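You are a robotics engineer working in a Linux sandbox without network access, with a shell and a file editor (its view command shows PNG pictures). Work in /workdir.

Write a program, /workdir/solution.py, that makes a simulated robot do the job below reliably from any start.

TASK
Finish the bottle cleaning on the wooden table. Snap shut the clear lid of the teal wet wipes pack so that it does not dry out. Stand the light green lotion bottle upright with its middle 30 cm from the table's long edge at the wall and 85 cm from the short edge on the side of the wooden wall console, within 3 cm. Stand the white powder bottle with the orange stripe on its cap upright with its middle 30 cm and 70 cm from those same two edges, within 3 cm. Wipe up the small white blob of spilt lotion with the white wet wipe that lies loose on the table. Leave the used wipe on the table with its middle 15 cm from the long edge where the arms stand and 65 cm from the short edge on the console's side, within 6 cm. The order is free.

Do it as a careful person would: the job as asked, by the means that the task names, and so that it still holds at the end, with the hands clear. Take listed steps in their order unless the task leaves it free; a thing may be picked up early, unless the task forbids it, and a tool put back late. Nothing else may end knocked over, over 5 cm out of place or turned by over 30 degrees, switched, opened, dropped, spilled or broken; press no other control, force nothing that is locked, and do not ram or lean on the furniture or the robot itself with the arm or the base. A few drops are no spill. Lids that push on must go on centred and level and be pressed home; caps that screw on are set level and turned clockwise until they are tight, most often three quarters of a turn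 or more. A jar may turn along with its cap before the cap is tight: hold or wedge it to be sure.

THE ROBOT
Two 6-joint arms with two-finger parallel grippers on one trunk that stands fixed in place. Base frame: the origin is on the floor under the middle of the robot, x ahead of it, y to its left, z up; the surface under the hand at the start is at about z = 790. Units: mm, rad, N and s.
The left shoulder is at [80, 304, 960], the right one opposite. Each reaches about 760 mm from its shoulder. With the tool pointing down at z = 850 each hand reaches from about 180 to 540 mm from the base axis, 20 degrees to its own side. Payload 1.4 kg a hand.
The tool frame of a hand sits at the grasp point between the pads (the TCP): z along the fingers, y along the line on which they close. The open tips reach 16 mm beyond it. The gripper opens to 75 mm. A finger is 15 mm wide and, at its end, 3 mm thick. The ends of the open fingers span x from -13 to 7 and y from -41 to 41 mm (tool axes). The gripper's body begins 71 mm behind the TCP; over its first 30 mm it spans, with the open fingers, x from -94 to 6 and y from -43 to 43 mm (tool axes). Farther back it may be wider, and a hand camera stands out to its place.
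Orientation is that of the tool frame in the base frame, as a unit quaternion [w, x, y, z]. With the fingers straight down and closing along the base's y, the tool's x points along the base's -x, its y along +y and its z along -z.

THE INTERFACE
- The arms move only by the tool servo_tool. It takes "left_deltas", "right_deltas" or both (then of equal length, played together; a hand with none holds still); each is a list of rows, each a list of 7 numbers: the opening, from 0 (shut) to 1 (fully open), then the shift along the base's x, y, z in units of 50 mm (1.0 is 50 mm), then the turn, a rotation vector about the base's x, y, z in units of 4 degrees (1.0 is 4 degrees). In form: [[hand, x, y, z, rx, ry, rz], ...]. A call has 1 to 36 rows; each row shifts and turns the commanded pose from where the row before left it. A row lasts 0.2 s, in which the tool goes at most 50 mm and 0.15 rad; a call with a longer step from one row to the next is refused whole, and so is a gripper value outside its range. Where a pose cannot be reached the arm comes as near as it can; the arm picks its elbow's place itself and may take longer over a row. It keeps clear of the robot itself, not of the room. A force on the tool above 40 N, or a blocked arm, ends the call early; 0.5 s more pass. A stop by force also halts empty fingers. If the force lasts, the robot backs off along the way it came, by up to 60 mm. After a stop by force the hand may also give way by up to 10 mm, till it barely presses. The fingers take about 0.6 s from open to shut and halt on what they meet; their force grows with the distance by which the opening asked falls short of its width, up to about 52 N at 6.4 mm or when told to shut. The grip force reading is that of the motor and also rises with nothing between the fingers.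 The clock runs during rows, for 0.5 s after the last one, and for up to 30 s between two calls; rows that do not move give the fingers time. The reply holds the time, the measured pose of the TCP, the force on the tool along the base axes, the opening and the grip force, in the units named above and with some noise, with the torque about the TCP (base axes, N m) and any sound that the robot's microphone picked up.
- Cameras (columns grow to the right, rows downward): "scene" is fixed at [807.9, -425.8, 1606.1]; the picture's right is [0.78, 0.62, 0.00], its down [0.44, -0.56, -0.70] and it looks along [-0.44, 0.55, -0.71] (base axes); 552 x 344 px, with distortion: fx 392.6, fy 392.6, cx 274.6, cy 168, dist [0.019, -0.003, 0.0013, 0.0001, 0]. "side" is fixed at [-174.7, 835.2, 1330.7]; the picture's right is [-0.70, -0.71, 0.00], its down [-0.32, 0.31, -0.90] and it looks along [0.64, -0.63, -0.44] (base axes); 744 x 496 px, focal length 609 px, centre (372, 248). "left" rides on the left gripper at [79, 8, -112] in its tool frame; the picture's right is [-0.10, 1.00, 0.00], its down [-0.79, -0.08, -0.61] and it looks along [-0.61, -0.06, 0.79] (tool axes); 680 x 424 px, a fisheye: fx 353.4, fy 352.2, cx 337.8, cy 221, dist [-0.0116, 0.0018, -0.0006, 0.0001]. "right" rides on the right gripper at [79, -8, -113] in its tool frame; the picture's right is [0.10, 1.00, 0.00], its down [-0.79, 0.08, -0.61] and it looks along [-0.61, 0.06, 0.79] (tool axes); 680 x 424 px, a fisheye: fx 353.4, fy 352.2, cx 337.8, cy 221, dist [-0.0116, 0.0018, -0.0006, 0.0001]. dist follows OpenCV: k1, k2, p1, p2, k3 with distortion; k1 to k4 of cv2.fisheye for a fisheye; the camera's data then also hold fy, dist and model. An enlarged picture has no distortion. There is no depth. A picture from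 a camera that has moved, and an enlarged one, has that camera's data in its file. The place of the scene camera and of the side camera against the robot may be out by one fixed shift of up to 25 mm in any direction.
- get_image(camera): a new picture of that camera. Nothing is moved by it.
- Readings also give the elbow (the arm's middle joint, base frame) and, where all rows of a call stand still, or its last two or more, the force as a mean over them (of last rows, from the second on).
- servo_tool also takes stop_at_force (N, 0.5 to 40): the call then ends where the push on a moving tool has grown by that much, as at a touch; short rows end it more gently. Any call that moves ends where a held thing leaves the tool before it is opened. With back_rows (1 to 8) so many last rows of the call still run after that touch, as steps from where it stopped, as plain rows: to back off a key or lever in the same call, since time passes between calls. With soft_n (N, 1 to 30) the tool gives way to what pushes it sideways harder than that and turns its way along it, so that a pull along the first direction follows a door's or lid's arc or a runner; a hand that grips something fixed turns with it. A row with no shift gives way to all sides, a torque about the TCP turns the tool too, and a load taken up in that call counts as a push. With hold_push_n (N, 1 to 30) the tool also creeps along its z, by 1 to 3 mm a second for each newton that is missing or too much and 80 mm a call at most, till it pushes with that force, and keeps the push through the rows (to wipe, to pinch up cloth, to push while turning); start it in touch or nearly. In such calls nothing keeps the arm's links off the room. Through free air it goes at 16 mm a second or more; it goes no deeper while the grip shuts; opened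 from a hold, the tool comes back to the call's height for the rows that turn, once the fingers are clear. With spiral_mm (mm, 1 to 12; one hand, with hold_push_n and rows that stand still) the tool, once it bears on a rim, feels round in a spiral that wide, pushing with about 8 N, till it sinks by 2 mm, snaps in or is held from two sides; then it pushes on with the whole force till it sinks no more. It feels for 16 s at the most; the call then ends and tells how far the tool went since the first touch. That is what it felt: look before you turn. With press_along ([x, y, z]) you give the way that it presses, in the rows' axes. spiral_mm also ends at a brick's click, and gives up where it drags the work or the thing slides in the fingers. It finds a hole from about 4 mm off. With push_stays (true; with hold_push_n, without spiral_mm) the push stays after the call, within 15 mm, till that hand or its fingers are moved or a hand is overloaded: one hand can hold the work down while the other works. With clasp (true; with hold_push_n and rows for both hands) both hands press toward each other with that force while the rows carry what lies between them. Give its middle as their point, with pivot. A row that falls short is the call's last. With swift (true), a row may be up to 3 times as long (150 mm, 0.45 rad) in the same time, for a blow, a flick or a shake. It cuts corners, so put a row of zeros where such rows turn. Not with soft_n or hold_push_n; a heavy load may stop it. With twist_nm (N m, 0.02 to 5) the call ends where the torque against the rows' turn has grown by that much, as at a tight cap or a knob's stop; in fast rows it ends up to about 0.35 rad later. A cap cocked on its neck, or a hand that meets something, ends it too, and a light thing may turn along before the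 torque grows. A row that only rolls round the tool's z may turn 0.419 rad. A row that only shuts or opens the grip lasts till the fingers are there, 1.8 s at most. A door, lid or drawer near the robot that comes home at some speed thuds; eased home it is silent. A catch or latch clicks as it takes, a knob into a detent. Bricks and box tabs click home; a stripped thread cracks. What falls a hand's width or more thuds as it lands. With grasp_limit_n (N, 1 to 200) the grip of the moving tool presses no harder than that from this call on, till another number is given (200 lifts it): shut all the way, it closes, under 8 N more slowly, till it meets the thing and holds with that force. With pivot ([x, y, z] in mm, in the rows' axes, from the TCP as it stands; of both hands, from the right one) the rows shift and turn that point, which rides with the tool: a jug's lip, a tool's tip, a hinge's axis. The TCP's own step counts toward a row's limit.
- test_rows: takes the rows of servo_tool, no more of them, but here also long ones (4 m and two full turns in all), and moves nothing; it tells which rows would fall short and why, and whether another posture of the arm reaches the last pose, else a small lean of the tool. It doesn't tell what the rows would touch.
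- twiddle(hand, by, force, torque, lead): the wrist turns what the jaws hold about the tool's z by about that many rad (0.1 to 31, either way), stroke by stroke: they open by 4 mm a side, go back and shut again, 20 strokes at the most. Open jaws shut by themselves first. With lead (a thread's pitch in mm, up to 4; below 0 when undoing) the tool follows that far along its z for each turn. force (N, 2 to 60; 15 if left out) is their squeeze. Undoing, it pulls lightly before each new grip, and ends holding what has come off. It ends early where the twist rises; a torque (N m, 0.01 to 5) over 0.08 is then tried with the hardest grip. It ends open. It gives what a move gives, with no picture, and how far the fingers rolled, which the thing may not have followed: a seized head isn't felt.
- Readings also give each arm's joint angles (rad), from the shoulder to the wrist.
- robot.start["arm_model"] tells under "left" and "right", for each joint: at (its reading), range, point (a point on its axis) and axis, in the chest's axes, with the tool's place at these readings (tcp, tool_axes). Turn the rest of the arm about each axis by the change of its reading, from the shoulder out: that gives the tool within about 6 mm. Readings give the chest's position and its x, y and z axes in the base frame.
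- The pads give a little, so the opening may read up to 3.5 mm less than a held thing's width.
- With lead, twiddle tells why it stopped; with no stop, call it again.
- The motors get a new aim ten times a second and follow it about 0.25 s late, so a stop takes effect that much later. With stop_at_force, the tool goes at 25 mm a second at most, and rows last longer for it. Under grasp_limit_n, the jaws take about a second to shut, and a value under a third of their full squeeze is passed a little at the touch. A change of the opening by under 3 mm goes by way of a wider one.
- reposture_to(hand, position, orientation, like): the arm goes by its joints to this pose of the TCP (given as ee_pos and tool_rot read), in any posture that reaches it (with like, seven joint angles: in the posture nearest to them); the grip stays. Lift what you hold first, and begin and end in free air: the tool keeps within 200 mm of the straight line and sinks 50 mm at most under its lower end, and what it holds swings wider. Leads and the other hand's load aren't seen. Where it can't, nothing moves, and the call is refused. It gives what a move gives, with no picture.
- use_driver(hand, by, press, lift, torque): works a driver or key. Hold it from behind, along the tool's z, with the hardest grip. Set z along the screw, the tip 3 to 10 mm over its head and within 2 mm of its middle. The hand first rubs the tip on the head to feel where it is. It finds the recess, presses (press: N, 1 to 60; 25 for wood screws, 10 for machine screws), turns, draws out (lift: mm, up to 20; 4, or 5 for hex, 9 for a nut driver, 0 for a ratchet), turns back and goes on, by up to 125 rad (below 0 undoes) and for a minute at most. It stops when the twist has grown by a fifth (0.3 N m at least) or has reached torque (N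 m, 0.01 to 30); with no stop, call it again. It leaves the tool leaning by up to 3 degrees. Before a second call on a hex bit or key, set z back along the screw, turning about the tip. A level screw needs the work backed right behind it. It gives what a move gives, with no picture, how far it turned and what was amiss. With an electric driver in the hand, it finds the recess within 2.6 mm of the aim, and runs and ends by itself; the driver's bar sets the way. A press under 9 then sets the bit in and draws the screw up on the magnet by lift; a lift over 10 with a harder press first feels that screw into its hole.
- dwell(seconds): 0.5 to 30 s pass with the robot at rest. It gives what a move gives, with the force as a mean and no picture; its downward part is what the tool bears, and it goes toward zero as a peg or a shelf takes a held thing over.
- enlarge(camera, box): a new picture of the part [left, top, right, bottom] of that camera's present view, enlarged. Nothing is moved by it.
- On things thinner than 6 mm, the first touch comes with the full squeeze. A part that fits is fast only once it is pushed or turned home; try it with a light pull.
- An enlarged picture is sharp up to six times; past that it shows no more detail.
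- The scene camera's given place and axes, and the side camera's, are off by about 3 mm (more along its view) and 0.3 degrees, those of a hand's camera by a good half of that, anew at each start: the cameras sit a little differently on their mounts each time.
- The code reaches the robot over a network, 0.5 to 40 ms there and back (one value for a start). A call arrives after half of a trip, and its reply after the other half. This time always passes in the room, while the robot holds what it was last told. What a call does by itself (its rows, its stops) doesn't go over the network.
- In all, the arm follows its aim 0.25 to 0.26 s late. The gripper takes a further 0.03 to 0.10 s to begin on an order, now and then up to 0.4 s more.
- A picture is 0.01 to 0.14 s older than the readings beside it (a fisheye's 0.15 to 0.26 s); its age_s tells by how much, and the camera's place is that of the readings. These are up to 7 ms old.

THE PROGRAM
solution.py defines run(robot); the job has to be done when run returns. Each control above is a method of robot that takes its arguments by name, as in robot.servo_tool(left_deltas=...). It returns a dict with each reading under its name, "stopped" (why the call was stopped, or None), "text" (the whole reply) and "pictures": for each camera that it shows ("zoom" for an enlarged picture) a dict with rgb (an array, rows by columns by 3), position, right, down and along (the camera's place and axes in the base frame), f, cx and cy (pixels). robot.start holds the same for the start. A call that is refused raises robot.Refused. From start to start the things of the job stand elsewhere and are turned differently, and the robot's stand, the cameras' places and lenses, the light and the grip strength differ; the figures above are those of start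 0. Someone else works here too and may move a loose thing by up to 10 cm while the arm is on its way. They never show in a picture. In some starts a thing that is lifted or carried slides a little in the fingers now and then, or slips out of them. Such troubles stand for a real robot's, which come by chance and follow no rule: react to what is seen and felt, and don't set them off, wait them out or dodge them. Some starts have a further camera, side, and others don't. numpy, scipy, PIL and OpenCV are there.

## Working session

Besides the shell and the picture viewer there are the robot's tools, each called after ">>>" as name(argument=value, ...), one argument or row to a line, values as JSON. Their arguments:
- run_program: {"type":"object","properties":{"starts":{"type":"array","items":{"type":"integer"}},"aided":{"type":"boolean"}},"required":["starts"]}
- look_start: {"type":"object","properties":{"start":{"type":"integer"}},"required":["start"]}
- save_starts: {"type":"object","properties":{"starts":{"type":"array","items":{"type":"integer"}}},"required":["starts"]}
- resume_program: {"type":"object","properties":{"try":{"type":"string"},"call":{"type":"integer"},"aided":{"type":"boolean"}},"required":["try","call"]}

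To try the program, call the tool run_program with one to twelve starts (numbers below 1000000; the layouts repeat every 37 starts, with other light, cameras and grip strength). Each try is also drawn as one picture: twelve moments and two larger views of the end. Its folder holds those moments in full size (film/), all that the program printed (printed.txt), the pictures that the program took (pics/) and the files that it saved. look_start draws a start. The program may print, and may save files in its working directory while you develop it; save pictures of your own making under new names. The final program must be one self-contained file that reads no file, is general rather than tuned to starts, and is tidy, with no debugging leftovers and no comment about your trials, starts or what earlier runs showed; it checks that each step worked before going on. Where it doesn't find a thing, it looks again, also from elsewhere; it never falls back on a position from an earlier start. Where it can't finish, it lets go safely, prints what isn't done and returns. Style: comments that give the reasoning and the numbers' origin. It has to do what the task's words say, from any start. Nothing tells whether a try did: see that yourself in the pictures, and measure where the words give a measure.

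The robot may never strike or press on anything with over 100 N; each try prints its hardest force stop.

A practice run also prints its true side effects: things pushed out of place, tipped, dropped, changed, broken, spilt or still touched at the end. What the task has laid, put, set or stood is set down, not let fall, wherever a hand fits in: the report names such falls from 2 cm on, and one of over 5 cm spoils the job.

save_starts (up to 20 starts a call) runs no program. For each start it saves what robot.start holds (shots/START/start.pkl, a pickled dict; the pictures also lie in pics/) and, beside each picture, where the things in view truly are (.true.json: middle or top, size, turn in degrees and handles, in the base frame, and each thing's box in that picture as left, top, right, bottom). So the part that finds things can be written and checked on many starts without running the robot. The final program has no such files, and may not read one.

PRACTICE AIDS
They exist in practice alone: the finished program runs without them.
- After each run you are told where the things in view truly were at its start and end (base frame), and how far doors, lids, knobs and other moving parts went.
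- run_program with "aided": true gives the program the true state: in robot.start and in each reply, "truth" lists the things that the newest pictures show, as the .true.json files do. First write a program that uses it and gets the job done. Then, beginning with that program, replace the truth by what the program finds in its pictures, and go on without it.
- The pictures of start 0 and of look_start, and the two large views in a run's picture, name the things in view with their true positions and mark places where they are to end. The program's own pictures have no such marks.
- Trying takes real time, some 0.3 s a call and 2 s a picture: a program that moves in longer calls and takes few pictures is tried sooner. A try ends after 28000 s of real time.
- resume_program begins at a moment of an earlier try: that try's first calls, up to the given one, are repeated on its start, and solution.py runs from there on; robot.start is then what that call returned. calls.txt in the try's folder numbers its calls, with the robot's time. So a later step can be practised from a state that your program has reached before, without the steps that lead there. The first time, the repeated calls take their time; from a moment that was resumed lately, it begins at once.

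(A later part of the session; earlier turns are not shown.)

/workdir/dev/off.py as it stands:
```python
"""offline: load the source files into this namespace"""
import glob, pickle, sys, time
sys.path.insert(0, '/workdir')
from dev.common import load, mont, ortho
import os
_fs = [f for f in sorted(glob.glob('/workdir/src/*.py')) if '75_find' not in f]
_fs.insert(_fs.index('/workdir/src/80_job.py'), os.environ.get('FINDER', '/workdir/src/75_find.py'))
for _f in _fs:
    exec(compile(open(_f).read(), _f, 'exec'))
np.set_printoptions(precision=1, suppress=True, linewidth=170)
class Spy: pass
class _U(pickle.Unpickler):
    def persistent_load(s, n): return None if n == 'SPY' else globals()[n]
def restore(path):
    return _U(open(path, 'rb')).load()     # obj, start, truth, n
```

```bash
cd /workdir; cat src/60_things* src/70_work*
```

```text
# ---------------------------------------------------------------- the things

class Thing:
    """Something on the table: its spot, the heading of its long side, and the room it takes.

    The shapes were measured in pictures; they are in the thing's own axes, x along its long side.
    """

    size, rounding = (0, 0, 0), 0
    tolerance = 0                        # about half of what the task allows; the rest is the cameras'
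    core = np.zeros((1, 3))              # points well inside it
    play = 8.0                           # mm by which its outline may differ from the model's

    def __init__(self, name):
        self.name, self.spot, self.goal, self.blocks, self.lost = name, None, None, [], True

    def put(self, x, y, yaw):
        self.spot, self.yaw, self.axes, self.lost = np.array([x, y], float), yaw, turn(2, yaw), False
        half = np.array(self.size) / 2
        self.blocks = [Block(self.to_base(UP * half), half, self.axes, self.rounding)]

    def to_base(self, points):
        return points @ self.axes.T + [*self.spot, TABLE_Z]

    def away_from(self, x, y, yaw):
        """By how much its middle or its ends differ from a pose."""
        return max(norm(self.spot - [x, y]), abs(wrap(self.yaw - yaw, np.pi)) * (self.size[0] - self.size[1]))

    def surroundings(self):
        """All the room in which it may be once someone has moved it by 10 cm."""
        half = np.array(self.size) / 2 + [100, 100, 0]
        return Block(self.to_base(UP * half), half, self.axes)

    def lose(self):
        self.lost, self.blocks = True, [] if self.spot is None else [self.surroundings()]

    @property
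    def placed(self):
        return not self.lost and norm(self.spot - self.goal) < self.tolerance

    def gone_from(self, views):
        """Whether any view shows bare wood where the thing should be."""
        return any((view.sees(self.to_base(self.core)) @ WOOD).mean() > 0.25 for view in views)

    def shifted(self, views):
        return self.gone_from(views)


class Solid(Thing):
    """A rigid thing: found roughly by its colour, then exactly by its outline against the wood."""

    hull = hint = colour = None          # its corners, the colours that speak for it, all its colours
    play = 1.6

    def search(self, views, low, high, free):
        """The few poses in a rectangle whose inside shows the right colour, and no wood, in most views."""
        cells, around = plane(low, high, 8), plane([-160, -160], [161, 161], 8)
        votes = np.min([sum(view.sees(cells + UP * height) @ (self.hint - 2 * WOOD) for view in views)
                        for height in np.unique(self.core[:, 2])], 0)
        yaws, scores = np.arange(0, np.pi, np.pi / 16), []
        for yaw in yaws:
            inside = np.float32((np.abs(around @ turn(2, yaw)) < np.array(self.size) / 2 - 6)[..., :2].all(-1))
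            scores.append(cv2.filter2D(votes, -1, inside / inside.sum(), borderType=cv2.BORDER_CONSTANT))
        scores = np.array(scores) * free(cells)
        for _ in range(8):
            k, i, j = np.unravel_index(scores.argmax(), scores.shape)
            if scores[k, i, j] > 0.1:
                yield np.array([*cells[i, j, :2], yaws[k]])
            alike = np.abs(wrap(yaws - yaws[k], np.pi)) < 50 * DEG
            scores[alike[:, None, None] & (norm(cells - cells[i, j]) < 40)] = 0

    def outline(self, view, pose):
        """Points spread evenly along its outline in a view, and the way out of it at each."""
        points = self.hull @ turn(2, pose[2]).T + [*pose[:2], TABLE_Z]
        rays = unit(points - view.place)
        sight = unit(rays.mean(0))
        right = unit(np.cross(sight, UP))
        flat = rays @ np.array([right, np.cross(sight, right)]).T / np.maximum(rays @ sight, 0.1)[:, None]
        ring = cv2.convexHull(np.float32(flat), returnPoints=False)[:, 0]
        ring = np.append(ring, ring[0])
        length = np.concatenate([[0], np.cumsum(norm(np.diff(flat[ring], axis=0)))])
        rim = np.stack([np.interp(np.linspace(0, length[-1], 81), length, axis) for axis in points[ring].T], 1)
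        middles = (rim[1:] + rim[:-1]) / 2
        return middles, unit(np.cross(np.diff(rim, axis=0), middles - view.place))

    def fit(self, views, pose, steps=(3, 2, 1, 1)):
        """The best pose near a given one, and the share of its outline that each view confirms."""
        tries, arm = grid(*[np.arange(-5, 6)] * 3), self.size[0] / 2
        for step in np.array(steps) * self.play:
            scores, slopes = [], []
            for view in views:
                rim, out = self.outline(view, pose)
                seen = view.sees(rim[:, None] + step * np.arange(-15, 16)[:, None] * out[:, None])
                own, wood = (cv2.blur(seen @ colour, (3, 1)) for colour in (self.colour, WOOD))
                # An edge counts if it has the thing's colour inside and wood outside; wood inside counts against.
                scores.append(own[:, 1:-5] * wood[:, 5:-1] - wood[:, 1:-5])
                slopes.append(np.column_stack([out[:, :2], np.cross(rim - [*pose[:2], 0], out)[:, 2] / arm]))
            offsets = np.clip(np.rint(tries @ np.vstack(slopes).T).astype(int) + 12, 0, 24)
            shares = np.vstack(scores)[np.arange(offsets.shape[1]), offsets].reshape(len(tries), len(views), -1).mean(2)
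            total = shares.sum(1) - 2e-4 * (tries ** 2).sum(1)       # among equals, stay put
            weights = np.exp((total - total.max()) / 0.03)
            pose = pose + step * np.average(tries, 0, weights) / [1, 1, arm]
        return pose, shares[total.argmax()]

    def locate(self, views, low, high, free):
        """Find it in a rectangle; true once two views agree on its outline."""
        fits = [self.fit(views, pose) for pose in self.search(views, low, high, free)]
        pose, shares = max(fits, key=lambda fit: fit[1].sum(), default=(None, np.zeros(1)))
        self.debug = shares
        found = (shares > 0.22).sum() >= 2
        if found:
            self.put(*pose)
        return found

    def shifted(self, views):
        """Also true if its outline fits clearly better somewhere else than close to its spot."""
        here = np.array([*self.spot, self.yaw])
        pose, shares = self.fit(views, here)
        gain = shares.sum() - self.fit(views, here, [1])[1].sum()
        self.debug = self.away_from(*pose), gain, shares
        return self.gone_from(views) or (self.away_from(*pose) > 5 * self.play and gain > 0.15)


HINGE = np.array([0, -31.3, 46])     # the lid's hinge in the pack's axes; it runs along the pack
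LID = grid([-35, 0, 35], [30, 42, 54], [0])          # points on the shut lid, from the hinge


class Pack(Solid):
    size, rounding = (292, 140, 48), 10
    hull = np.vstack([grid([-x, x], [-y, y], [z]) for x, y, z in
                      ((120, 55, 0), (146, 70, 12), (105, 69, 22), (100, 58, 34), (85, 42, 44))])
    core = grid([-115, -80, 80, 115], [-45, 0, 45], [12, 24])
    hint, colour, play = TEAL, TEAL, 3.0
    lid, shut = np.pi, False             # how far the lid stands open, and whether it has caught
    hinge_known = False

    def put(self, x, y, yaw):
        super().put(x, y, yaw)
        tilt = turn(0, self.lid)
        self.blocks.append(Block(self.to_base(HINGE + tilt @ [0, 36, 0]), [56, 36, 3], self.axes @ tilt))

    def locate(self, views, low, high, free):
        """Also find the lid: open, it shows pale beside the pack, on the side of the hinge."""
        before = 0 if self.spot is None else self.yaw
        if not super().locate(views, low, high, free):
            return False
        self.put(*self.spot, before + wrap(self.yaw - before, np.pi))
        if not self.shut:
            options = grid([0] if self.hinge_known else [0, np.pi], np.arange(90, 171, 15) * DEG)
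            points = self.to_base((HINGE + LID @ turn(0, -options[:, 1])) @ turn(2, options[:, 0]))
            shares = np.array([view.sees(points).mean(1) for view in views])
            scores = np.where((shares @ (WOOD + TEAL)).max(0) < 0.35, (shares @ PALE).sum(0), 0)
            self.debug = self.debug, scores
            if scores.max() > 1.2:           # more than one view's worth
                (flip, self.lid), self.hinge_known = options[scores.argmax()], True
                self.put(*self.spot, self.yaw + flip)
        return self.hinge_known


class Bottle(Solid):
    """A flat bottle.  It is as wide as the fingers open, so they close across its thin side."""

    rounding, tolerance = 12, 15
    core = grid([-24, 0, 24], [-9, 9], [8, 45, 85, 120])

    def __init__(self, name):
        super().__init__(name)
        angles = np.linspace(0, 2 * np.pi, 24, endpoint=False)
        ring = np.stack([np.cos(angles), np.sin(angles)], 1)
        ring = ring / np.linalg.norm(ring, 2.9, axis=1)[:, None] * self.size[:2] / 2     # a cubic oval
        levels = (0.92, 0), (1, 8), (1, self.size[2] - 14), (0.87, self.size[2])
        self.hull = np.array([(*point * scale, height) for scale, height in levels for point in ring])

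    def grip_risk(self, pitch, skew):
        """Fingers skewed to the wide side have less room, and twist the bottle as they close."""
        half_span = (np.abs(self.grip_width / 2 * np.sin(skew)) ** 1.5
                     + np.abs(self.size[1] / 2 * np.cos(skew)) ** 1.5) ** (1 / 1.5)
        return (4.5 / np.maximum(OPEN_WIDTH / 2 - half_span, 0.1)) ** 2 + 2 * np.sin(skew) ** 2

    def depth(self, pitch, skew):
        """How far a grip goes past the middle: as the palm allows, and only a skewed grip needs to."""
        shoulder = self.size[0] / 2 * np.abs(np.cos(pitch)) + (self.size[2] - self.grip_height) * np.sin(pitch)
        slant = np.abs(np.sin(skew))
        return np.minimum(58 - shoulder + 8 * slant, 20 * slant)     # the palm lies 65 mm behind the TCP

    def grip_pose(self, spot, heading, pitch, skew):
        spot, tool = np.asarray(spot, float), aim(heading, pitch)
        middle = np.concatenate([spot, 0 * spot[..., :1] + TABLE_Z + self.grip_height], -1)
        return middle + np.asarray(self.depth(pitch, skew))[..., None] * tool[..., 2], tool

    def balls(self, pitch, skew):
        """Balls that cover the gripped bottle, in tool axes."""
        tcp, tool = self.grip_pose([0, 0], skew, pitch, skew)
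        centres = grid([-16, 16], [0], TABLE_Z + np.linspace(22, self.size[2] - 20, 6))
        return [(*centre, 23) for centre in (centres - tcp) @ tool]


class Lotion(Bottle):
    size, grip_height, grip_width, weight = (72, 39, 189), 105, 72, 2.7
    hint, colour = LIME, LIME + PALE                     # its label and its cap are white

    def depth(self, pitch, skew):
        """The fingers' upper edge stays 17 mm short of the middle at the flip cap's tab, or it would open it."""
        up, level = 179 - self.grip_height, np.abs(np.cos(pitch))
        x, z = 17 * np.sin(pitch) - up * level, -17 * level - up * np.sin(pitch)      # that point, in tool axes
        return np.minimum(super().depth(pitch, skew), z - np.interp(x, *FINGER_EDGE))

    def grip_risk(self, pitch, skew):
        """The fingertips must still get close to the middle."""
        short = np.maximum(-self.depth(pitch, skew) - 12, 0)
        return super().grip_risk(pitch, skew) + (short / 20) ** 4 + (np.sin(skew) / 0.45) ** 4


class Powder(Bottle):
    size, grip_height, grip_width, weight = (72, 40.5, 170), 108, 68, 1.5
    hint, colour = PALE - LIME, PALE


class Flat(Thing):
    """A pale thing that lies low on the table."""

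    areas, white = (0, 0, 0), 0          # the least, the usual and the most that it covers; its least whiteness

    def locate(self, views, low, high, free):
        """Take the white patch of a fitting size that most views show with wood all round it.

        Only a flat thing lies on the same table cells from everywhere.
        """
        cells = plane(low, high, 2, 2)
        white = grow(shrink((whiteness(views, cells) > self.white) & free(cells), 1), 1)
        best, patch = 0.25, None
        for part in islands(white):
            if self.areas[0] < 4 * part.sum() < self.areas[2] and part.sum() == part[1:-1, 1:-1].sum():
                inside, ring = cells[part][::3], cells[grow(part, 12) > grow(part, 6)][::5]
                support = sum((view.sees(inside) @ PALE).mean() * (view.sees(ring) @ WOOD).mean() for view in views)
                support *= min(1, 4 * part.sum() / self.areas[1])
                self.debug = getattr(self, 'debug', []) + [(4 * part.sum(), round(support, 1))]
                if support > best:
                    best, patch = support, inside
        if patch is not None:
            long_side = np.linalg.eigh(np.cov(patch[:, :2].T))[1][:, 1]
            self.put(*patch.mean(0)[:2], np.arctan2(long_side[1], long_side[0]))
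            self.core = (patch - self.to_base(0 * UP)) @ self.axes * 0.9
        return patch is not None


class Wipe(Flat):
    size, areas, white, tolerance = (125, 90, 28), (700, 2500, 16000), 0.25, 35


class Spill(Flat):
    size, areas, white = (40, 40, 10), (60, 100, 2000), 0.7
    trail, gone = (), False              # every spot where some of it has been

    def put(self, x, y, yaw):
        super().put(x, y, yaw)
        self.trail = [*self.trail, self.spot]

    def inspect(self, views, free):
        """Aim at what is left along the trail; false if the views cannot tell.

        The wipe spreads specks over 90 mm.  Even a thin film is 0.3 whiter than the wood round it.
        """
        cells = plane(np.min(self.trail, 0) - 100, np.max(self.trail, 0) + 100, 1)
        away = np.min([norm(cells[..., :2] - spot) for spot in self.trail], 0)
        white = whiteness(views, cells)
        hidden = (np.isnan(white) & free(cells))[away < 70].mean()
        sheen = cv2.medianBlur(np.uint8(np.clip(100 * np.nan_to_num(white) + 100, 0, 255)), 71) / 100 - 1
        left = [cells[part] for part in islands(shrink((white > np.maximum(sheen, 0) + 0.16) & (away < 100), 1))
                if part.sum() > 2]
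        self.gone = not left and hidden < 0.03
        self.debug = sorted(len(part) for part in left), hidden, white - sheen
        if left:
            self.put(*max(left, key=len).mean(0)[:2], 0)
        return self.gone or bool(left)


# ---------------------------------------------------------------- the workplace

PARK = np.array([-0.5, -0.5, 1.9, 1.0, 1.57, 0])    # drawn back and swung outward, off the table
TIP = np.array([-2.0, 0, 16])                       # the middle of the fingertips, in tool axes
LEVERS = np.array([450, 450, 400, 220, 170, 100])   # mm that the hand moves per rad of each joint
# The robot's stand: the slab, its pole and the arms' feet, measured in the scene pictures.
STAND = [Block.between([-120, -440, 700], [145, 440, 895]), Block.between([-70, -50, 880], [30, 50, 1700]),
         Block([60, 300, 930], [65, 65, 85]), Block([60, -300, 930], [65, 65, 85])]
# The hands' first pictures, all from above the tallest things: distance from the arm's base,
# bearing toward the other arm, the fingers' heading against that bearing, pitch, height.
# The postures differ in every joint, so that calibration can tell the joints' errors apart.
SURVEY = [(300, -35, 0, 70, 1040), (250, 0, 0, 80, 1040), (380, -5, 60, 60, 1050), (530, 10, 10, 50, 1040),
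          (430, 30, -60, 55, 1060), (300, 45, 0, 55, 1130), (460, 45, 30, 60, 1040), (300, 55, -70, 65, 1040)]


def risk(room, slack):
    """How delicate a posture is: it grows as the free space and the joints' slack shrink.

    The hands are good to about 3 mm and 1 degree; four to five times that counts as 1.
    """
    return np.where(room > 2, (12 / np.maximum(room, 2)) ** 2 + (5 * DEG / np.maximum(slack, 1e-3)) ** 2, np.inf)


class Workplace:
    """The rig, what it knows of the table, and moves that keep clear of it all."""

    def __init__(self, robot):
        self.rig = Rig(robot)
        self.hands = list(self.rig.hands.values())
        self.top = Block.between([150, -2000, 0], [2000, 2000, TABLE_Z])
        self.fixtures = [Block.between([230, -2000, 0], [2000, 2000, TABLE_Z + 200])]   # until it has looked
        self.things = []
        self.posts = []                      # (hand, posture, view) of each picture of the look round

    def obstacles(self, hand, but=None):
        """Only one arm is over the table at a time; the other one is parked."""
        other = next(other for other in self.hands if other is not hand)
        centres, radii = arm_balls(other.arm, PARK, OPEN_WIDTH)
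        return [self.top, *STAND, *self.fixtures,
                Block.between((centres - radii[:, None]).min(0), (centres + radii[:, None]).max(0)),
                *(block for thing in self.things if thing is not but for block in thing.blocks)]

    def risks(self, hand, tcps, tools, but=None, **options):
        """Risk of the worst pose along the first axis of an array of poses."""
        q = hand.arm.inverse(tcps, tools)
        room = clearance(hand.arm, q, self.obstacles(hand, but), **options)
        return risk(room.min(0), hand.arm.slack(q).min(0))

    def way(self, hand, goal):
        """Legs of a free way to a posture, or None."""
        obstacles = self.obstacles(hand)
        return route(hand.target, goal, lambda q: clearance(hand.arm, q, obstacles, load=hand.load), LEVERS, 30)

    def legs(self, hand, goal):
        """Make ready to travel; returns the corners of the way."""
        for other in self.hands:
            if other is not hand and (other.target != PARK).any() and (goal != PARK).any():
                self.travel(other, PARK)
        hand.get_in_step()
        corners = self.way(hand, goal)
        if corners is None:
            raise Trouble("the %s arm finds no free way" % hand.name)
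        return corners

    def travel(self, hand, goal, opening=None):
        for corner in self.legs(hand, goal)[1:]:
            hand.go([corner], opening=opening)

    def back_out(self, hand):
        """Leave a tight place by the freest straight line between backward and upward."""
        tcp, tool = hand.arm.forward(hand.target)[:2]
        paths = [hand.line(tcp + length * unit(part * UP - (1 - part) * tool[..., 2]))
                 for length in (110, 80, 50) for part in (0, 0.3, 0.6, 1)]
        rooms = [clearance(hand.arm, path, self.obstacles(hand), hand.width) for path in paths]
        best = np.argmax([room.min() + min(room[-1], 25) for room in rooms])
        hand.go(paths[best], 60, effort=0 * UP)

    def park(self):
        for hand in self.hands:
            if (hand.target != PARK).any():
                self.travel(hand, PARK)

    def rise(self):
        """Nothing is known of the table at first, so the hands go up before they go anywhere."""
        for hand in self.hands:
            tcp, tool = hand.pose()
            hand.go(hand.line(tcp + UP * max(0, 1030 - tcp[2]), rot([0, -15 * DEG, 0]) @ tool))
            hand.go([PARK])

    def survey_postures(self, hand, change=0.0):
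        radius, bearing, heading, pitch, height = np.array(SURVEY, float).T
        bearing = -hand.arm.sign * (bearing + change) * DEG
        tcp = np.stack([radius * np.cos(bearing), radius * np.sin(bearing), height], -1)
        return hand.arm.inverse(tcp + hand.arm.base * [1, 1, 0],
                                aim(bearing - hand.arm.sign * heading * DEG, pitch * DEG))

    def tiles(self):
        """The whole scene picture in nine enlarged parts."""
        width, height = np.array(self.rig.robot.start["pictures"]["scene"]["rgb"].shape[1::-1]) // 3
        return [self.rig.scene([u * width, v * height, (u + 1) * width, (v + 1) * height])
                for u in range(3) for v in range(3)]

    def look_round(self):
        """Look round the table with the arms parked and from above, calibrating on the way.

        Yields the views; asked again, it looks afresh from other postures.
        """
        self.park()
        for change in (0, 12, -12):
            tiles, shots = self.tiles(), []
            for hand in self.hands:
                for q in self.survey_postures(hand, change):
                    hand.go([q])
                    picture = self.rig.snap(hand)
                    shots.append((hand, hand.q, picture))
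                hand.go([PARK])
            if self.rig.calibrate(tiles, shots):
                self.posts = [(hand, q, without_arm(self.rig.true_view(hand, q, picture), hand, q))
                              for hand, q, picture in shots]
                yield [tile.moved(self.rig.scene_error) for tile in tiles] + [post[2] for post in self.posts]
```

```bash
cd /workdir; cat src/75_find*
```

```text
# ---------------------------------------------------------------- finding things

def table_edges(views):
    """The table's turn, and along its axes the places of its near, wall and console edges,
    and how strongly the weakest of them shows.

    The console hangs on the wall to the robot's right.  An edge is a long step from wood to no
    wood, seen from the table's side of it: from outside, the table's flank is wood too.
    """
    cells = plane([100, -900], [1250, 900], 3)
    steps = np.zeros(cells.shape[:2] + (2,))
    for view in views:
        outward = -np.stack(np.gradient(view.sees(cells) @ WOOD), -1)
        steps += outward * ((shrink(view.shows(view.project(cells)), 1) > 0)
                            & ((outward * (cells - view.place)[..., :2]).sum(-1) > 0))[..., None]
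    points, steps = cells[steps.any(-1), :2], steps[steps.any(-1)]

    def edge(heading):
        way = turn(2, heading)[:2, 0]
        votes = blur(np.bincount((points @ way + 2000).round().astype(int), steps @ way), 3)
        return votes.max(), votes.argmax() - 2000

    yaws = np.arange(-10, 10, 0.1) * DEG
    found = np.array([[edge(yaw + side) for side in (np.pi, 0, -np.pi / 2)] for yaw in yaws])
    best = found[..., 0].sum(1).argmax()
    return yaws[best], found[best, :, 1] * [-1, 1, -1], found[best, :, 0].min()


class Finder(Workplace):
    """Finds the table and the things on it, and finds them again when they have moved."""

    def __init__(self, robot):
        super().__init__(robot)
        self.bottles = [Lotion("lotion bottle"), Powder("powder bottle")]
        self.pack, self.wipe, self.spill = Pack("wipes pack"), Wipe("wet wipe"), Spill("spilt lotion")
        self.things = [*self.bottles, self.pack, self.wipe, self.spill]
        self.area = None                     # two opposite corners of the table

    def survey(self):
        for views in self.look_round():
            if self.measure_table(views):
                sought = [thing for thing in self.things if thing is not self.spill or thing.lost]
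                for thing in sought:
                    thing.lose()
                found = [thing.locate([self.uncluttered(view, thing) for view in views], *self.area, self.free(thing))
                         for thing in sought]
                self.fixtures += self.bystanders(views)
                if all(found):
                    return
        if self.area is None:
            raise Trouble("the table's edges are not to be seen")

    def measure_table(self, views):
        yaw, (near, wall, side), strength = table_edges(views)
        if strength < 25:                    # as much as 60 cm of edge in one view
            return False
        axes = turn(2, yaw)
        goals = [[wall - 300, side + 850], [wall - 300, side + 700], [near + 150, side + 650]]
        self.bottles[0].goal, self.bottles[1].goal, self.wipe.goal = goals @ axes[:2, :2].T
        # The far short edge is of no concern: 1.5 m is more than the arms span.
        self.top = Block(axes @ [(near + wall) / 2, side + 750, TABLE_Z / 2], [(wall - near) / 2, 750, TABLE_Z / 2], axes)
        self.fixtures = [Block(axes @ [wall + 500, 0, 0], [500, 3000, 3000], axes)]
        self.area = axes[:2, :2] @ [near, side], axes[:2, :2] @ [wall, side + 1500]
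        return True

    def in_reach(self, points):
        """The arms reach 760 mm; the rest is for the size of things."""
        return np.min([norm((points - hand.arm.base)[..., :2]) for hand in self.hands], 0) < 870

    def covered(self, cells, but=None):
        blocks = [block for thing in self.things if thing not in (but, self.spill) and not thing.lost
                  for block in thing.blocks]
        return np.any([np.zeros(cells.shape[:-1]), *(block.distance(cells + UP * 10) < 8 for block in blocks)], 0)

    def free(self, thing):
        """A test of which cells a thing may lie on: on the table, in reach, and not under another."""
        return lambda cells: ((self.top.distance(cells - UP * 20) < -10) & self.in_reach(cells)
                              & ~self.covered(cells, thing))

    def bystanders(self, views):
        """Blocks round all else that stands in reach: there no view sees through to table or mat."""
        cells = plane(*self.area, 10)
        solid, tops = self.top.distance(cells - UP * 50) < -40, cells.copy()
        for height in range(20, 240, 20):
            solid &= sum(view.sees(cells + UP * height) for view in views) @ (WOOD + MAT) < 0.8
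            tops[solid, 2] = TABLE_Z + height + 20
        known = self.covered(cells)
        points = np.vstack([np.zeros((0, 3)), *(tops[part] for part in islands(tops[..., 2] > TABLE_Z)
                                                if not known[part].any() and part.sum() > 3)])
        points = points[self.in_reach(points)]
        squares = points[:, :2] // 150
        parts = [points[(squares == square).all(1)] for square in np.unique(squares, axis=0)]
        return [Block.between([*part.min(0)[:2] - 10, TABLE_Z], part.max(0) + [10, 10, 0]) for part in parts]

    def uncluttered(self, view, thing):
        """For a flat thing, black out all that stands: its top could be taken for a patch on the table."""
        if not isinstance(thing, Flat):
            return view
        blocks = [block for solid in (*self.bottles, self.pack) if not solid.lost for block in solid.blocks]
        return view.without(block.shape(6) for block in blocks + self.fixtures[1:])

    def without_arms(self, view):
        for hand in self.hands:
            view = without_arm(view, hand, hand.q)
        return view

    def glance(self, thing, hand):
        """What the scene camera and a hand's camera show of a thing, with nothing moved."""
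        scene = self.rig.scene_at(thing.to_base(UP * thing.size[2] / 2), max(thing.size) / 2 + 150)
        return [self.without_arms(view) for view in (scene, self.rig.look(hand)) if view]

    def looks(self, thing, hand, views):
        """Yield the views, and again with one more from each post that overlooks the thing, best first."""
        views = [self.uncluttered(view, thing) for view in views]
        yield views
        around = thing.to_base(grid([-60, 0, 60], [-60, 0, 60], [0]))
        posts = [post for post in self.posts if post[2].sees(around).sum(1).mean() > 0.7
                 and (post[0] is hand or not hand.load) and norm(post[0].target - post[1]) > 0.1]
        posts.sort(key=lambda post: post[2].fineness(around[4]) + 3 * (post[0] is not hand))
        for other, q, _ in posts[:4]:
            if self.way(other, q):
                self.travel(other, q)
                views = [*views, self.uncluttered(self.without_arms(self.rig.look(other)), thing)]
                yield views

    def find(self, thing, hand, views=None):
        """Find a thing near its last spot, first within 14 cm, then within 21."""
        thing.lose()
        spot = thing.spot
        for count, views in enumerate(self.looks(thing, hand, views or self.glance(thing, hand))):
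            reach = max(thing.size) / 2 + (210 if count else 140)
            if thing.locate(views, spot - reach, spot + reach, self.free(thing)):
                return
        raise Trouble("the %s is not to be found" % thing.name)

    def anything_moved(self, thing, hand):
        """Look at a thing closely and at the others from afar; what seems to have moved is found again."""
        views, posture = self.glance(thing, hand), hand.target
        wide = [self.without_arms(self.rig.scene()), views[-1]]
        doubtful = [other for other in (*self.bottles, self.pack, self.wipe) if not other.lost
                    and (other.shifted(views) if other is thing else other.gone_from(wide))]
        before = [(*other.spot, other.yaw) for other in doubtful]
        for other in doubtful:
            other.lose()
        for other in doubtful:
            self.find(other, hand, views if other is thing and hand.target is posture else None)
        if any(other.away_from(*pose) > 2 * other.play + 5 for other, pose in zip(doubtful, before)):
            return True
        if hand.target is not posture:
            self.travel(hand, posture)
        return False

    def approach(self, thing, hand, goal, opening):
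        """Travel to a posture near a thing; false if something has moved meanwhile.

        The hand stops for a look before it gets where the thing might have been put, and at the end.
        """
        corners = self.legs(hand, goal)
        path = np.vstack([np.linspace(a, b, 30) for a, b in zip(corners, corners[1:])])
        clear = np.cumprod(clearance(hand.arm, path, [thing.surroundings()], hand.width) > 20).sum()
        if 5 < clear < len(path) - 2:
            hand.go(path[:clear], opening=opening)
            if self.anything_moved(thing, hand):
                return False
            path = path[clear:]
        hand.go(path, opening=opening)
        hand.settle()
        return not self.anything_moved(thing, hand)

    def inspect_spill(self, hand):
        """Look for what is left of the spill, from more sides if part of the place is hidden."""
        for views in self.looks(self.spill, hand, self.glance(self.spill, hand)):
            if self.spill.inspect(views, self.free(self.spill)):
                return
```

```bash
cd /workdir; cat src/80_job*; cat dev/exp10.py dev/wrap.py
```

```text
# ---------------------------------------------------------------- the job

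CARRY_LIFT = 25                      # enough to clear the table, and too little for a fall to do harm
LID_PATH = 52                        # the fingertips' distance from the hinge: 10 mm short of the lid's edge
WIPE_BALLS = [(x, 0, 28, 28) for x in (-40, 0, 35)]    # the pinched wipe hangs like a bow tie along tool x
MOST_RUBS = 8                        # two or three usually do


class Job(Finder):
    rubs = 0

    # ------------------------------------------------------------ the lid

    def lid_poses(self, heading, pitch):
        """Tool poses that shut the lid: the shut fingers go under it like a blade, and over in an arc.

        The blade leans toward the hinge, so that the lid's edge rides up on it, and rights itself
        on the way, to press from above.
        """
        angles = np.arange(180, 20, -10) * DEG
        steps = [(-115, 70, 42), (-100, 0, 42),
                 *zip(LID_PATH * np.cos(angles), LID_PATH * np.sin(angles),
                      np.interp(angles, [25 * DEG, 120 * DEG], [10, 42])),
                 (LID_PATH, 12, 5), (LID_PATH, 5, 5), (LID_PATH, 70, 5)]
        across, up, lean = np.array(steps).T
        tips = self.pack.to_base(np.stack([0 * up, across, up], -1) + HINGE)
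        tools = rot(lean[:, None] * DEG * self.pack.axes[:, 0])[:, None] @ aim(heading, pitch)
        return tips[:, None] - tools @ TIP, tools

    def shut_lid(self):
        for _ in range(4):
            if self.pack.shut or self.pack.lost:
                return
            headings = np.concatenate([np.arange(-30, 31, 15), np.arange(150, 211, 15)]) * DEG
            offset, pitch = grid(headings, np.arange(40, 86, 5) * DEG).T
            tcps, tools = self.lid_poses(self.pack.yaw + offset, pitch)
            # Fingers that are steep and square to the hinge are the stiffest.
            risks = [self.risks(hand, tcps, tools, width=0, touched=self.pack.blocks)
                     + np.sin(offset) ** 2 + 0.3 * np.cos(pitch) for hand in self.hands]
            side, best = np.unravel_index(np.argmin(risks), np.shape(risks))
            if not np.isfinite(risks[side][best]):
                raise Trouble("no hand can get at the lid")
            hand = self.hands[side]
            if not self.approach(self.pack, hand, hand.arm.inverse(tcps[0, best], tools[0, best]), 0):
                continue
            tcps, tools = self.lid_poses(self.pack.yaw + offset[best, None], pitch[best, None])
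            path = hand.arm.inverse(tcps[:, 0], tools[:, 0])
            hand.go(path[1:2], 100)
            hand.settle()
            clicks = self.rig.clicks
            hand.go(path[2:-2], 60)
            hand.settle()
            hand.go(path[-2:-1], 30)
            for push in (3, 7, 12):          # the catch takes at about 5 N
                hand.hold(4, effort=-UP * push)
                if self.rig.clicks > clicks:
                    break
            hand.go(path[-1:], 60, effort=0 * UP)
            self.pack.shut = self.rig.clicks > clicks
            if self.pack.shut:
                self.pack.lid = 0
            self.find(self.pack, hand)
        if not self.pack.shut:
            raise Trouble("the lid does not catch")

    # ------------------------------------------------------------ the bottles

    def stand_risks(self, hand, bottle, spot, heading, pitch, skew):
        """Risk of gripping or leaving a bottle on a spot, and the better way in or out of that grip."""
        tcp, tool = bottle.grip_pose(spot, heading, pitch, skew)
        ways = np.stack(np.broadcast_arrays(-90 * tool[..., 2], 115 * UP))     # from behind, or from above
        tcps = tcp + np.stack([0 * ways + CARRY_LIFT * UP, 0 * ways, ways / 2, ways])
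        risks = self.risks(hand, tcps, tool, bottle) + [[0], [0.2]]
        return risks.min(0), ways[risks.argmin(0), np.arange(len(tcp))]

    def moves(self, bottle, hand):
        """Moves that bring a bottle to its goal, or to a stopover from where another grip can.

        Each is (risk, bottle, hand, grip's pitch, skew, start, way in, end, way out), with start
        and end as x, y and the fingers' heading.  The goals lie so far out that only nearly level
        fingers pointing away from the arm reach them, and the grip fixes the pitch.
        """
        pitches = np.arange(10, 171, 5) * DEG
        skew, pitch = grid(np.arange(0, 360, 10) * DEG, pitches).T
        pick, ways_in = self.stand_risks(hand, bottle, bottle.spot, bottle.yaw + skew, pitch, skew)
        pick += bottle.grip_risk(pitch, skew)
        ranked = [k for k in np.argsort(pick)[:150] if pick[k] < 9]
        for k in ranked:
            headings = hand.bearing(bottle.goal) + np.arange(-40, 41, 10) * DEG
            place, ways_out = self.stand_risks(hand, bottle, bottle.goal, headings, pitch[k], skew[k])
            j = place.argmin()
            yield (pick[k] + place[j], bottle, hand, pitch[k], skew[k], [*bottle.spot, bottle.yaw + skew[k]],
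                   ways_in[k], [*bottle.goal, headings[j]], ways_out[j])
        stops = grid(np.arange(450, 680, 55), np.arange(-40, 41, 10) * DEG, np.arange(-180, 180, 20) * DEG)
        spots = hand.arm.base[:2] + stops[:, :1] * np.stack([np.cos(stops[:, 1]), np.sin(stops[:, 1])], -1)
        apart = np.min([norm(spots - other.goal) for other in self.bottles], 0) > 120
        spots, bearings, headings = spots[apart], stops[apart, 1], stops[apart, 1] + stops[apart, 2]
        for k in ranked[:12:3]:
            place, ways_out = self.stand_risks(hand, bottle, spots, headings, pitch[k], skew[k])
            again = bearings + wrap(headings - skew[k] - bearings, np.pi)
            place += self.stand_risks(hand, bottle, spots, again, 20 * DEG, 0)[0] + norm(spots - bottle.spot) / 1000
            j = place.argmin()
            yield (pick[k] + place[j] + 2, bottle, hand, pitch[k], skew[k], [*bottle.spot, bottle.yaw + skew[k]],
                   ways_in[k], [*spots[j], headings[j]], ways_out[j])

    def carry_path(self, bottle, hand, pitch, skew, start, end):
        """Legs of postures that carry a bottle upright and low around the other things, or None."""
        def postures(states):
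            tcp, tool = bottle.grip_pose(states[..., :2], states[..., 2], pitch, skew)
            return hand.arm.inverse(tcp + CARRY_LIFT * UP, tool)

        obstacles, load = self.obstacles(hand, bottle), bottle.balls(pitch, skew)
        start, end = np.array(start), np.array(end)
        start[2], end[2] = wrap(start[2]), wrap(end[2])
        corners = route(start, end, lambda states: clearance(hand.arm, postures(states), obstacles, 50, load),
                        np.array([1, 1, 170]), 20)
        return corners and [postures(np.linspace(a, b, 40)) for a, b in zip(corners, corners[1:])]

    def stand_bottles(self):
        for _ in range(10):
            left = [bottle for bottle in self.bottles if not bottle.placed and not bottle.lost]
            if not left:
                return
            moves = [move for bottle in left for hand in self.hands for move in self.moves(bottle, hand)]
            for total, bottle, hand, pitch, skew, start, way_in, end, way_out in sorted(moves, key=lambda m: m[0])[:25]:
                tcp, tool = bottle.grip_pose(start[:2], start[2], pitch, skew)
                ready = hand.arm.inverse(tcp + way_in, tool)
                legs = total < 20 and self.carry_path(bottle, hand, pitch, skew, start, end)
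                if legs and self.way(hand, ready):
                    break
            else:
                raise Trouble("no grip brings the %s to its place" % left[0].name)
            if not self.approach(bottle, hand, ready, 1):
                continue
            hand.go(hand.line(tcp), 60)
            hand.settle()
            hand.hold(8, opening=0)
            try:
                if hand.width > 28:          # the bottles are 38 mm thick or more
                    self.carry(bottle, hand, legs)
            except Trouble:
                way_out = None
            self.set_down(bottle, hand, pitch, skew, way_out)
            self.find(bottle, hand)

    def carry(self, bottle, hand, legs):
        hand.go(hand.line(hand.arm.forward(hand.target)[0] + CARRY_LIFT * UP), 50, effort=UP * bottle.weight)
        for leg in legs:
            hand.go(leg[1:], 100)
        hand.settle()

    def set_down(self, bottle, hand, pitch, skew, way_out):
        """Lower the bottle where the hand is, let the table take its weight, open and leave."""
        tcp, tool = hand.arm.forward(hand.target)[:2]
        heading = np.arctan2(-tool[0, 1], tool[1, 1])
        grip = bottle.grip_pose([0, 0], heading, pitch, skew)[0]
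        tcp[2] = grip[2]
        bottle.put(*(tcp - grip)[:2], heading - skew)
        hand.go(hand.line(tcp), 30)
        hand.hold(4, effort=-UP)
        hand.hold(8, opening=1)
        if way_out is None or hand.arm.slack(hand.line(tcp + way_out)).min() < 0:
            self.back_out(hand)
        else:
            hand.go(hand.line(tcp + way_out), 60, effort=0 * UP)

    # ------------------------------------------------------------ the wipe

    def tip_poses(self, hand, place, headings, steps):
        """The least risky tool attitude for fingertip steps (along the heading, up) about a place.

        Returns its risk and the postures.
        """
        heading, pitch = grid(headings, np.arange(45, 86, 5) * DEG).T
        tools, (along, up) = aim(heading, pitch), np.array(steps, float).T[..., None, None]
        tcps = [*place[:2], TABLE_Z] + along * turn(2, heading)[..., 0] + up * UP - tools @ TIP
        touched = [self.top, *self.wipe.blocks, *self.spill.blocks]
        risks = (self.risks(hand, tcps, tools, touched=touched) + np.cos(pitch)
                 + np.sin(heading - np.mean(headings)) ** 2)
        best = risks.argmin()
        return risks[best], hand.arm.inverse(tcps[:, best], tools[best])

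    def pinch_poses(self, hand):
        """The fingers close across the wipe's width, which gathers it into a long bow tie."""
        bearing = hand.bearing(self.wipe.spot)
        heading = bearing + wrap(self.wipe.yaw - bearing, np.pi)
        return self.tip_poses(hand, self.wipe.spot, heading + np.arange(-60, 61, 15) * DEG, [(0, 110), (0, 35), (0, 2)])

    def rub_poses(self, hand, spot, side):
        """Come down with one wing on the spot, then rub the wipe's whole length over it three times.

        Crosswise strokes only plough the lotion ahead; lengthwise it stays under the cloth.
        """
        steps = [(30, 70), (30, 4), *[(along, 4) for along in (0, -32, 0, 32) * 3]]
        return self.tip_poses(hand, spot, hand.bearing(spot) + np.arange(-45, 46, 15) * DEG,
                              np.array(steps) * [side, 1])

    def lay_poses(self, hand, spot):
        return self.tip_poses(hand, spot, hand.bearing(spot) + np.arange(-60, 61, 15) * DEG, [(0, 70), (0, 120), (0, 6)])

    def holds_wipe(self, hand):
        """A pinched wipe shows pale just before the fingertips."""
        tcp, tool = hand.pose()
        view = self.rig.true_view(hand, hand.q, self.rig.snap(hand))
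        return (view.sees(tcp + grid([12, 18, 24], [-4, 0, 4], [18]) @ tool.T) @ PALE).mean() > 0.4

    def pinch(self):
        """Pinch up the wipe with the hand that is best for all of the wiping; None if it has moved."""
        hand = min(self.hands, key=lambda hand: self.pinch_poses(hand)[0] + self.lay_poses(hand, self.wipe.goal)[0]
                   + self.rub_poses(hand, self.spill.spot, 1)[0])
        danger, path = self.pinch_poses(hand)
        if danger > 9:
            raise Trouble("no hand can get at the wipe")
        if not self.approach(self.wipe, hand, path[0], 50 / OPEN_WIDTH):
            return None
        hand.go(path[1:2], 120)
        hand.settle()
        hand.go(path[2:], 40)
        hand.hold(3, effort=-UP * 5)         # the fingertips must bear on the cloth to gather it
        hand.hold(7, opening=0)
        hand.load, self.wipe.blocks, self.wipe.lost = WIPE_BALLS, [], True
        return hand

    def bring_wipe(self, hand, posture):
        """Lift the wipe and take it to a posture; false if it is not in the fingers there."""
        tcp, tool = hand.arm.forward(hand.target)[:2]
        self.wipe.spot = (tcp + hand.arm.forward(posture)[0])[:2] / 2      # where to look, should it fall
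        hand.go(hand.line(tcp + UP * max(0, TABLE_Z + 70 - (tcp + tool @ TIP)[2])), 60, effort=0 * UP)
        self.travel(hand, posture)
        return self.holds_wipe(hand)

    def rub_spill(self, hand):
        """Rub until the spill is gone, and end over the wipe's place; false if the wipe got lost."""
        rest = self.lay_poses(hand, self.wipe.goal)[1][0]
        while not self.spill.gone and self.rubs < MOST_RUBS:
            danger, path = self.rub_poses(hand, self.spill.spot, (1, -1)[self.rubs % 2])
            if danger > 9:
                raise Trouble("the hand cannot get at the spilt lotion")
            if not self.bring_wipe(hand, path[0]):
                return False
            hand.settle()
            hand.go(path[1:2], 50, effort=-UP * 4)
            hand.go(path[2:], 55)
            self.rubs += 1
            if not self.bring_wipe(hand, rest):          # there it is out of the cameras' way
                return False
            self.inspect_spill(hand)
        return self.bring_wipe(hand, rest)

    def lay_wipe(self, hand):
        """Lower the fingertips to the table where they are, open and rise."""
        tcp, tool = hand.arm.forward(hand.target)[:2]
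        tip = tcp + tool @ TIP
        hand.go(hand.line(tcp + UP * (TABLE_Z + 6 - tip[2])), 60, effort=0 * UP)
        hand.hold(6, opening=0.7)
        hand.go(hand.line(tcp + UP * (TABLE_Z + 120 - tip[2])), 80)
        self.wipe.spot = tip[:2]

    def wipe_up(self):
        for _ in range(5):
            if self.wipe.lost or self.spill.lost or (self.wipe.placed and (self.spill.gone or self.rubs == MOST_RUBS)):
                return
            hand = self.pinch()
            if hand is None:
                continue
            try:
                held = self.rub_spill(hand)
            except Trouble as trouble:
                print(trouble)
                held = self.holds_wipe(hand)
            if held:
                self.lay_wipe(hand)
            else:
                hand.hold(4, opening=0.7)
            hand.load = []
            self.find(self.wipe, hand)

    # ------------------------------------------------------------ the whole

    def left_to_do(self):
        parts = {"the lid of the wipes pack is not shut": self.pack.shut,
                 **{"the %s is not in its place" % thing.name: thing.placed for thing in (*self.bottles, self.wipe)},
                 "the spilt lotion is not wiped up": self.spill.gone}
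        return [words for words, done in parts.items() if not done]

    def work(self):
        """The bottles go before the wipe, because they may stand where it is to be left."""
        for step in (self.shut_lid, self.stand_bottles, self.wipe_up):
            try:
                step()
            except Trouble as trouble:
                print(trouble)
                self.get_clear()
        self.park()

    def get_clear(self):
        for hand in self.hands:
            if not self.way(hand, PARK):
                self.back_out(hand)


def run(robot):
    job = Job(robot)
    job.rise()
    for _ in range(2):
        try:
            job.survey()
            job.work()
        except (Trouble, robot.Refused) as trouble:
            print(trouble)
        if not job.left_to_do():
            break
    print("Not done: " + "; ".join(job.left_to_do()) if job.left_to_do() else "Done.")


NAMES={'lotion bottle':'lotion bottle','powder bottle':'powder bottle','wipes pack':'wet wipes pack','wet wipe':'wet wipe'}
def experiment(robot):
    def now(): return '[%d %.0fs]' % (robot.base + len(robot.log), next((l[2]['time_s'] for l in robot.log[::-1] if 'time_s' in l[2]), 0))
    def tr(thing):
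        t = robot.truth.get(NAMES.get(thing.name))
        return '' if t is None else 'true %s yaw %s tilt %s' % (t['centre'], t.get('yaw'), t.get('tilt'))
    def st(thing): return 'None' if thing.spot is None else '%s %.0f' % (thing.spot, thing.yaw / DEG)
    def light(views):
        out = []
        for v in views:
            v = v.at(v.place, v.axes); v.__dict__.pop('colours', None); out.append(v)
        return out
    def wrapm(cls, name, after=None, before=None):
        old = getattr(cls, name)
        def f(self, *a, **k):
            if before: before(self, *a, **k)
            try: r = old(self, *a, **k)
            except Trouble as e:
                dbg(now(), '!!', name, e); raise
            if after: after(self, r, *a, **k)
            return r
        setattr(cls, name, f)
    def surveyed(job, r):
        dbg(now(), 'survey', len(job.rig.sightings), 'goals', [t.goal for t in (*job.bottles, job.wipe)], robot.truth.get('wooden table', {}).get('top'), 'lid %.0f' % (job.pack.lid / DEG))
        for t in job.things: dbg('    ', t.name, st(t), t.lost, tr(t))
        dbg('    blocks', [(*map(int, b.centre[:2]), *map(int, b.core[:2]), int(b.centre[2] + b.core[2] - 790)) for b in job.fixtures[1:]])
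    wrapm(Finder, 'survey', surveyed)
    wrapm(Finder, 'measure_table', before=lambda job, views: robot.shots.append(('survey', None, light(views), dict(robot.truth))))
    wrapm(Finder, 'anything_moved', lambda job, r, thing, hand: dbg(now(), 'MOVED' if r else 'still', thing.name, st(thing), tr(thing)))
    wrapm(Finder, 'find', lambda job, r, thing, *a: dbg(now(), 'found', thing.name, st(thing), tr(thing), 'goal', thing.goal, 'lid %.0f clicks %d' % (job.pack.lid / DEG, job.rig.clicks) if thing is job.pack else ''))
    for cls in (Solid, Flat, Spill):
        for m in ('locate', 'shifted', 'inspect'):
            if m in cls.__dict__ or (cls is Flat and m == 'shifted'):
                wrapm(cls, m, before=lambda thing, views, *a, m=m: len(views) < 15 and robot.shots.append((m + ' ' + thing.name, np.array([*thing.spot, thing.yaw]), light(views), dict(robot.truth))))
    wrapm(Finder, 'inspect_spill', lambda job, r, hand: dbg(now(), 'spill', job.spill.gone, job.spill.spot - job.spill.trail[0], job.spill.debug[0][-4:], round(job.spill.debug[1], 3)))
    wrapm(Job, 'holds_wipe', lambda job, r, hand: dbg(now(), 'holds', r, hand.name, hand.width, robot.truth.get('wet wipe', {}).get('centre')))
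    def inhand(job, bottle, hand, tag):
        job.rig.snap(hand); t = robot.truth.get(bottle.name); p, R = hand.pose()
        if t: dbg(now(), tag, hand.name, bottle.name, 'pitch %.0f' % (np.arctan2(-R[2, 2], -R[2, 0]) / DEG), 'in hand', (t['centre'] - p) @ R, 'skew %.0f tilt %s foot %s' % (wrap(t['yaw'] * DEG - np.arctan2(R[1, 1], R[0, 1]) + np.pi / 2, np.pi) / DEG, t['tilt'], t['foot_top_z'][0] - 790), 'w', hand.width)
    wrapm(Job, 'carry', lambda job, r, bottle, hand, legs: inhand(job, bottle, hand, 'carried'), lambda job, bottle, hand, legs: inhand(job, bottle, hand, 'gripped'))
    wrapm(Rig, 'note', lambda rig, r, reply: [dbg(now(), '   >', l[:230]) for l in extra(reply) if reply.get('stopped') or 'heard' in l or 'reach' in l])
    try: main(robot)
    finally: _P(open('shots.pkl', 'wb')).dump((robot.shots, None, None, 0))


# ---- dev only
import pickle, time, traceback
np.set_printoptions(precision=1, suppress=True, linewidth=170)
_LOG = open('dev.txt', 'w')
def dbg(*a):
    print(*a, file=_LOG, flush=True)
class Spy:
    def __init__(s, robot):
        s.r = robot; s.start = robot.start; s.Refused = robot.Refused; s.log = []; s.truth = {}; s.base = 0; s.shots = []
        s.see(robot.start)
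    def see(s, r):
        for t in r.get('truth', []):
            name = t['name']
            if name == 'lotion bottle' and max(t['size']) > 181: name = 'blue %d' % round(t['centre'][1] / 30)
            if name == 'bottle cap' and max(t['size']) < 60: continue
            s.truth[name] = t
    def __getattr__(s, name):
        def f(**k):
            r = getattr(s.r, name)(**k); s.see(r)
            s.log.append((name, k, {a: (b if a != 'pictures' else {c: {x: y for x, y in p.items() if x != 'rgb'} for c, p in b.items()}) for a, b in r.items()}))
            return r
        return f
    def save(s):
        pickle.dump((s.start, s.log), open('log.pkl', 'wb'))
class _P(pickle.Pickler):
    def persistent_id(s, o):
        if isinstance(o, Spy): return 'SPY'
        if isinstance(o, type) and globals().get(o.__name__) is o and o.__module__ == Spy.__module__: return o.__name__
class _U(pickle.Unpickler):
    def persistent_load(s, n): return s.spy if n == 'SPY' else globals()[n]
def checkpoint(spy, obj, tag=''):
    n = spy.base + len(spy.log)
    _P(open('ckpt_%d.pkl' % n, 'wb')).dump((obj, spy.start, spy.truth, n)); dbg('checkpoint', n, tag)
def restore(spy, path):
    u = _U(open(path, 'rb')); u.spy = spy
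    obj, start, truth, n = u.load()
    if spy is not None: spy.start, spy.truth, spy.base = start, truth, n
    return obj
def extra(reply):
    return [l for l in reply['text'].splitlines() if not l.startswith(('left_', 'right_', 'chest', 'time_s'))]
def run(robot):
    spy = Spy(robot)
    try:
        experiment(spy)
    except Exception:
        print(traceback.format_exc()[-900:]); dbg(traceback.format_exc())
    finally:
        spy.save()
```

```bash
cd /workdir; cat dev/dry.py dev/truthfinder.py
```

```text
"""kinematic dry run: dry.py first last [shift]"""
import os; os.environ['FINDER']='/workdir/dev/truthfinder.py'
exec(open('/workdir/dev/off.py').read())
import copy
LOG=[]
def dbg(*a): LOG.append(a)
class Fake:
    def __init__(s,i,shift):
        s.start,T=load(i); s.truth=copy.deepcopy(T); s.shots=[]; s.t=0
        s.arms={n:Arm(s.start,n) for n in ('left','right')}; s.r=dict(s.start); s.held={}
        s.cmd={n:a.nominal(np.array(s.start[n+'_joint angles'])[JOINTS])[:2] for n,a in s.arms.items()}
        rng=np.random.default_rng(i+int(shift*1000))
        if shift:
            n=rng.choice(['lotion bottle','powder bottle','powder bottle','wet wipe','wet wipes pack']); t=s.truth[n]; cx,cy,_=T['wooden table']['top']
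            for _ in range(100):
                a=rng.uniform(0,6.3); c=np.array(T[n]['centre'])+[100*np.cos(a),100*np.sin(a),0]
                if c[0]>cx-400+(150 if 'pack' in n else 50) and all(norm(c[:2]-T[m]['centre'][:2])>(170 if 'pack' in n+m else 90) for m in ('lotion bottle','powder bottle','wet wipe','wet wipes pack') if m!=n): break
            t['centre']=c.tolist(); t['yaw']=t.get('yaw',0)+rng.uniform(-20,20); s.note='%s->%d,%d'%(n[:8],c[0],c[1])
        else: s.note=''
    def servo_tool(s,**k):
        (key,rows),=k.items(); n=key.split('_')[0]; arm=s.arms[n]; s.r=dict(s.r); text=''
        for row in rows:
            p,R=s.cmd[n]; p=p+np.array(row[1:4])*50; R=rot(np.array(row[4:])*4*DEG)@R; s.cmd[n]=p,R; s.t+=.2
            q=arm.inverse(p,R); q=q+arm.sag(q)
            assert arm.slack(q)>-0.07,('reach',n,q/DEG)
            w=row[0]*75; p,R=arm.forward(q)[:2]
            if n in s.held:
                name,rel,dy,ww=s.held[n]; t=s.truth[name]; t['centre']=(p+R@rel).tolist(); t['yaw']=np.arctan2(R[1,1],R[0,1])/DEG+dy
                if w>ww+1: del s.held[n]
                w=max(w,ww)
            else:
                for name,ww in (('lotion bottle',39),('powder bottle',39),('wet wipe',2.7)):
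                    t=s.truth[name]
                    if w<ww and norm(np.array(t['centre'])-p)<70: s.held[n]=(name,(t['centre']-p)@R,t.get('yaw',0)-np.arctan2(R[1,1],R[0,1])/DEG,ww); w=ww
            c=np.array(s.truth['wet wipes pack']['centre'])
            if norm(p[:2]-c[:2])<45 and p[2]<855 and w<1: s.truth['wipes lid']['now']=0; text='heard: click'
        s.r[n+'_joint angles']=np.insert(q,2,0); s.r[n+'_width']=w; s.t+=.5
        s.r.update(text=text,stopped=None,time_s=s.t); return s.r
Rig.snap=Rig.look=Rig.scene=Rig.scene_at=lambda *a,**k:None
Hand.settle=lambda *a,**k:None
Workplace.tiles=lambda s:[]
Rig.calibrate=lambda *a:True; Rig.true_view=lambda *a:None
_carry=Job.carry
def carry(self,bottle,hand,legs):
    tool=hand.arm.forward(hand.target)[1]; sk=wrap(np.arctan2(tool[1,1],tool[0,1])-np.pi/2-bottle.yaw,np.pi)
    OUT.append('%s%s p%d s%d n%d'%(hand.name[0].upper(),bottle.name[0],np.round(np.arctan2(-tool[2,2],-tool[2,0])/DEG),np.round(sk/DEG),len(legs))); _carry(self,bottle,hand,legs)
Job.carry=carry
def hw(self,hand):
    if hand.name not in OUT: OUT.append(hand.name)
    return True
Job.holds_wipe=hw
def print_(*a): OUT.append('!! '+' '.join(map(str,a)))
def one(i,shift):
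    global OUT,print
    OUT=[]; LOG.clear(); f=Fake(i,shift); t0=time.time(); keep=print; print=print_
    try:
        job=Job(f); job.rise(); job.survey(); job.work(); OUT+=job.left_to_do()
    except (Trouble,AssertionError) as e: OUT.append('!! %s'%e)
    print=keep
    print(i,f.note,' | '.join(OUT),'sim %d cpu %d'%(f.t,time.time()-t0),flush=True); return job
import builtins; print=builtins.print
if __name__=='__main__':
  for i in range(int(sys.argv[1]),int(sys.argv[2])): one(i,float(sys.argv[3]) if len(sys.argv)>3 else 0)
exec(open('/workdir/src/75_find.py').read())
NAMES={'lotion bottle':'lotion bottle','powder bottle':'powder bottle','wipes pack':'wet wipes pack','wet wipe':'wet wipe'}
class Finder(Finder):
    """dev: everything from the aid"""
    def survey(self):
        self.park()
        T = self.rig.robot.truth; cx, cy, _ = T['wooden table']['top']
        self.bottles[0].goal, self.bottles[1].goal, self.wipe.goal = np.array([[cx + 100, cy + 100], [cx + 100, cy - 50], [cx - 250, cy - 100]])
        self.top = Block([cx, cy, 690], [400, 750, 100])
        self.fixtures = [Block.between([cx + 400, -2000, 0], [3000, 2000, 3000]), Block([cx + 195, cy - 150, 890], [50, 100, 140]), Block([cx + 100, cy + 320, 810], [50, 40, 20])]
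        self.spill.put(cx - 80, cy - 250, 0); self.rubs = 0
        for t in self.things[:4]: self.from_truth(t)
    def from_truth(self, thing):
        t = self.rig.robot.truth[NAMES[thing.name]]
        if thing is self.pack: thing.lid = self.rig.robot.truth['wipes lid']['now'] * DEG
        thing.put(*t['centre'][:2], t.get('yaw', -5) * DEG)
    def anything_moved(self, thing, hand): return False
    def find(self, thing, hand): self.from_truth(thing)
    def inspect_spill(self, hand): self.rubs += 1; self.spill.gone = self.rubs >= 2
```

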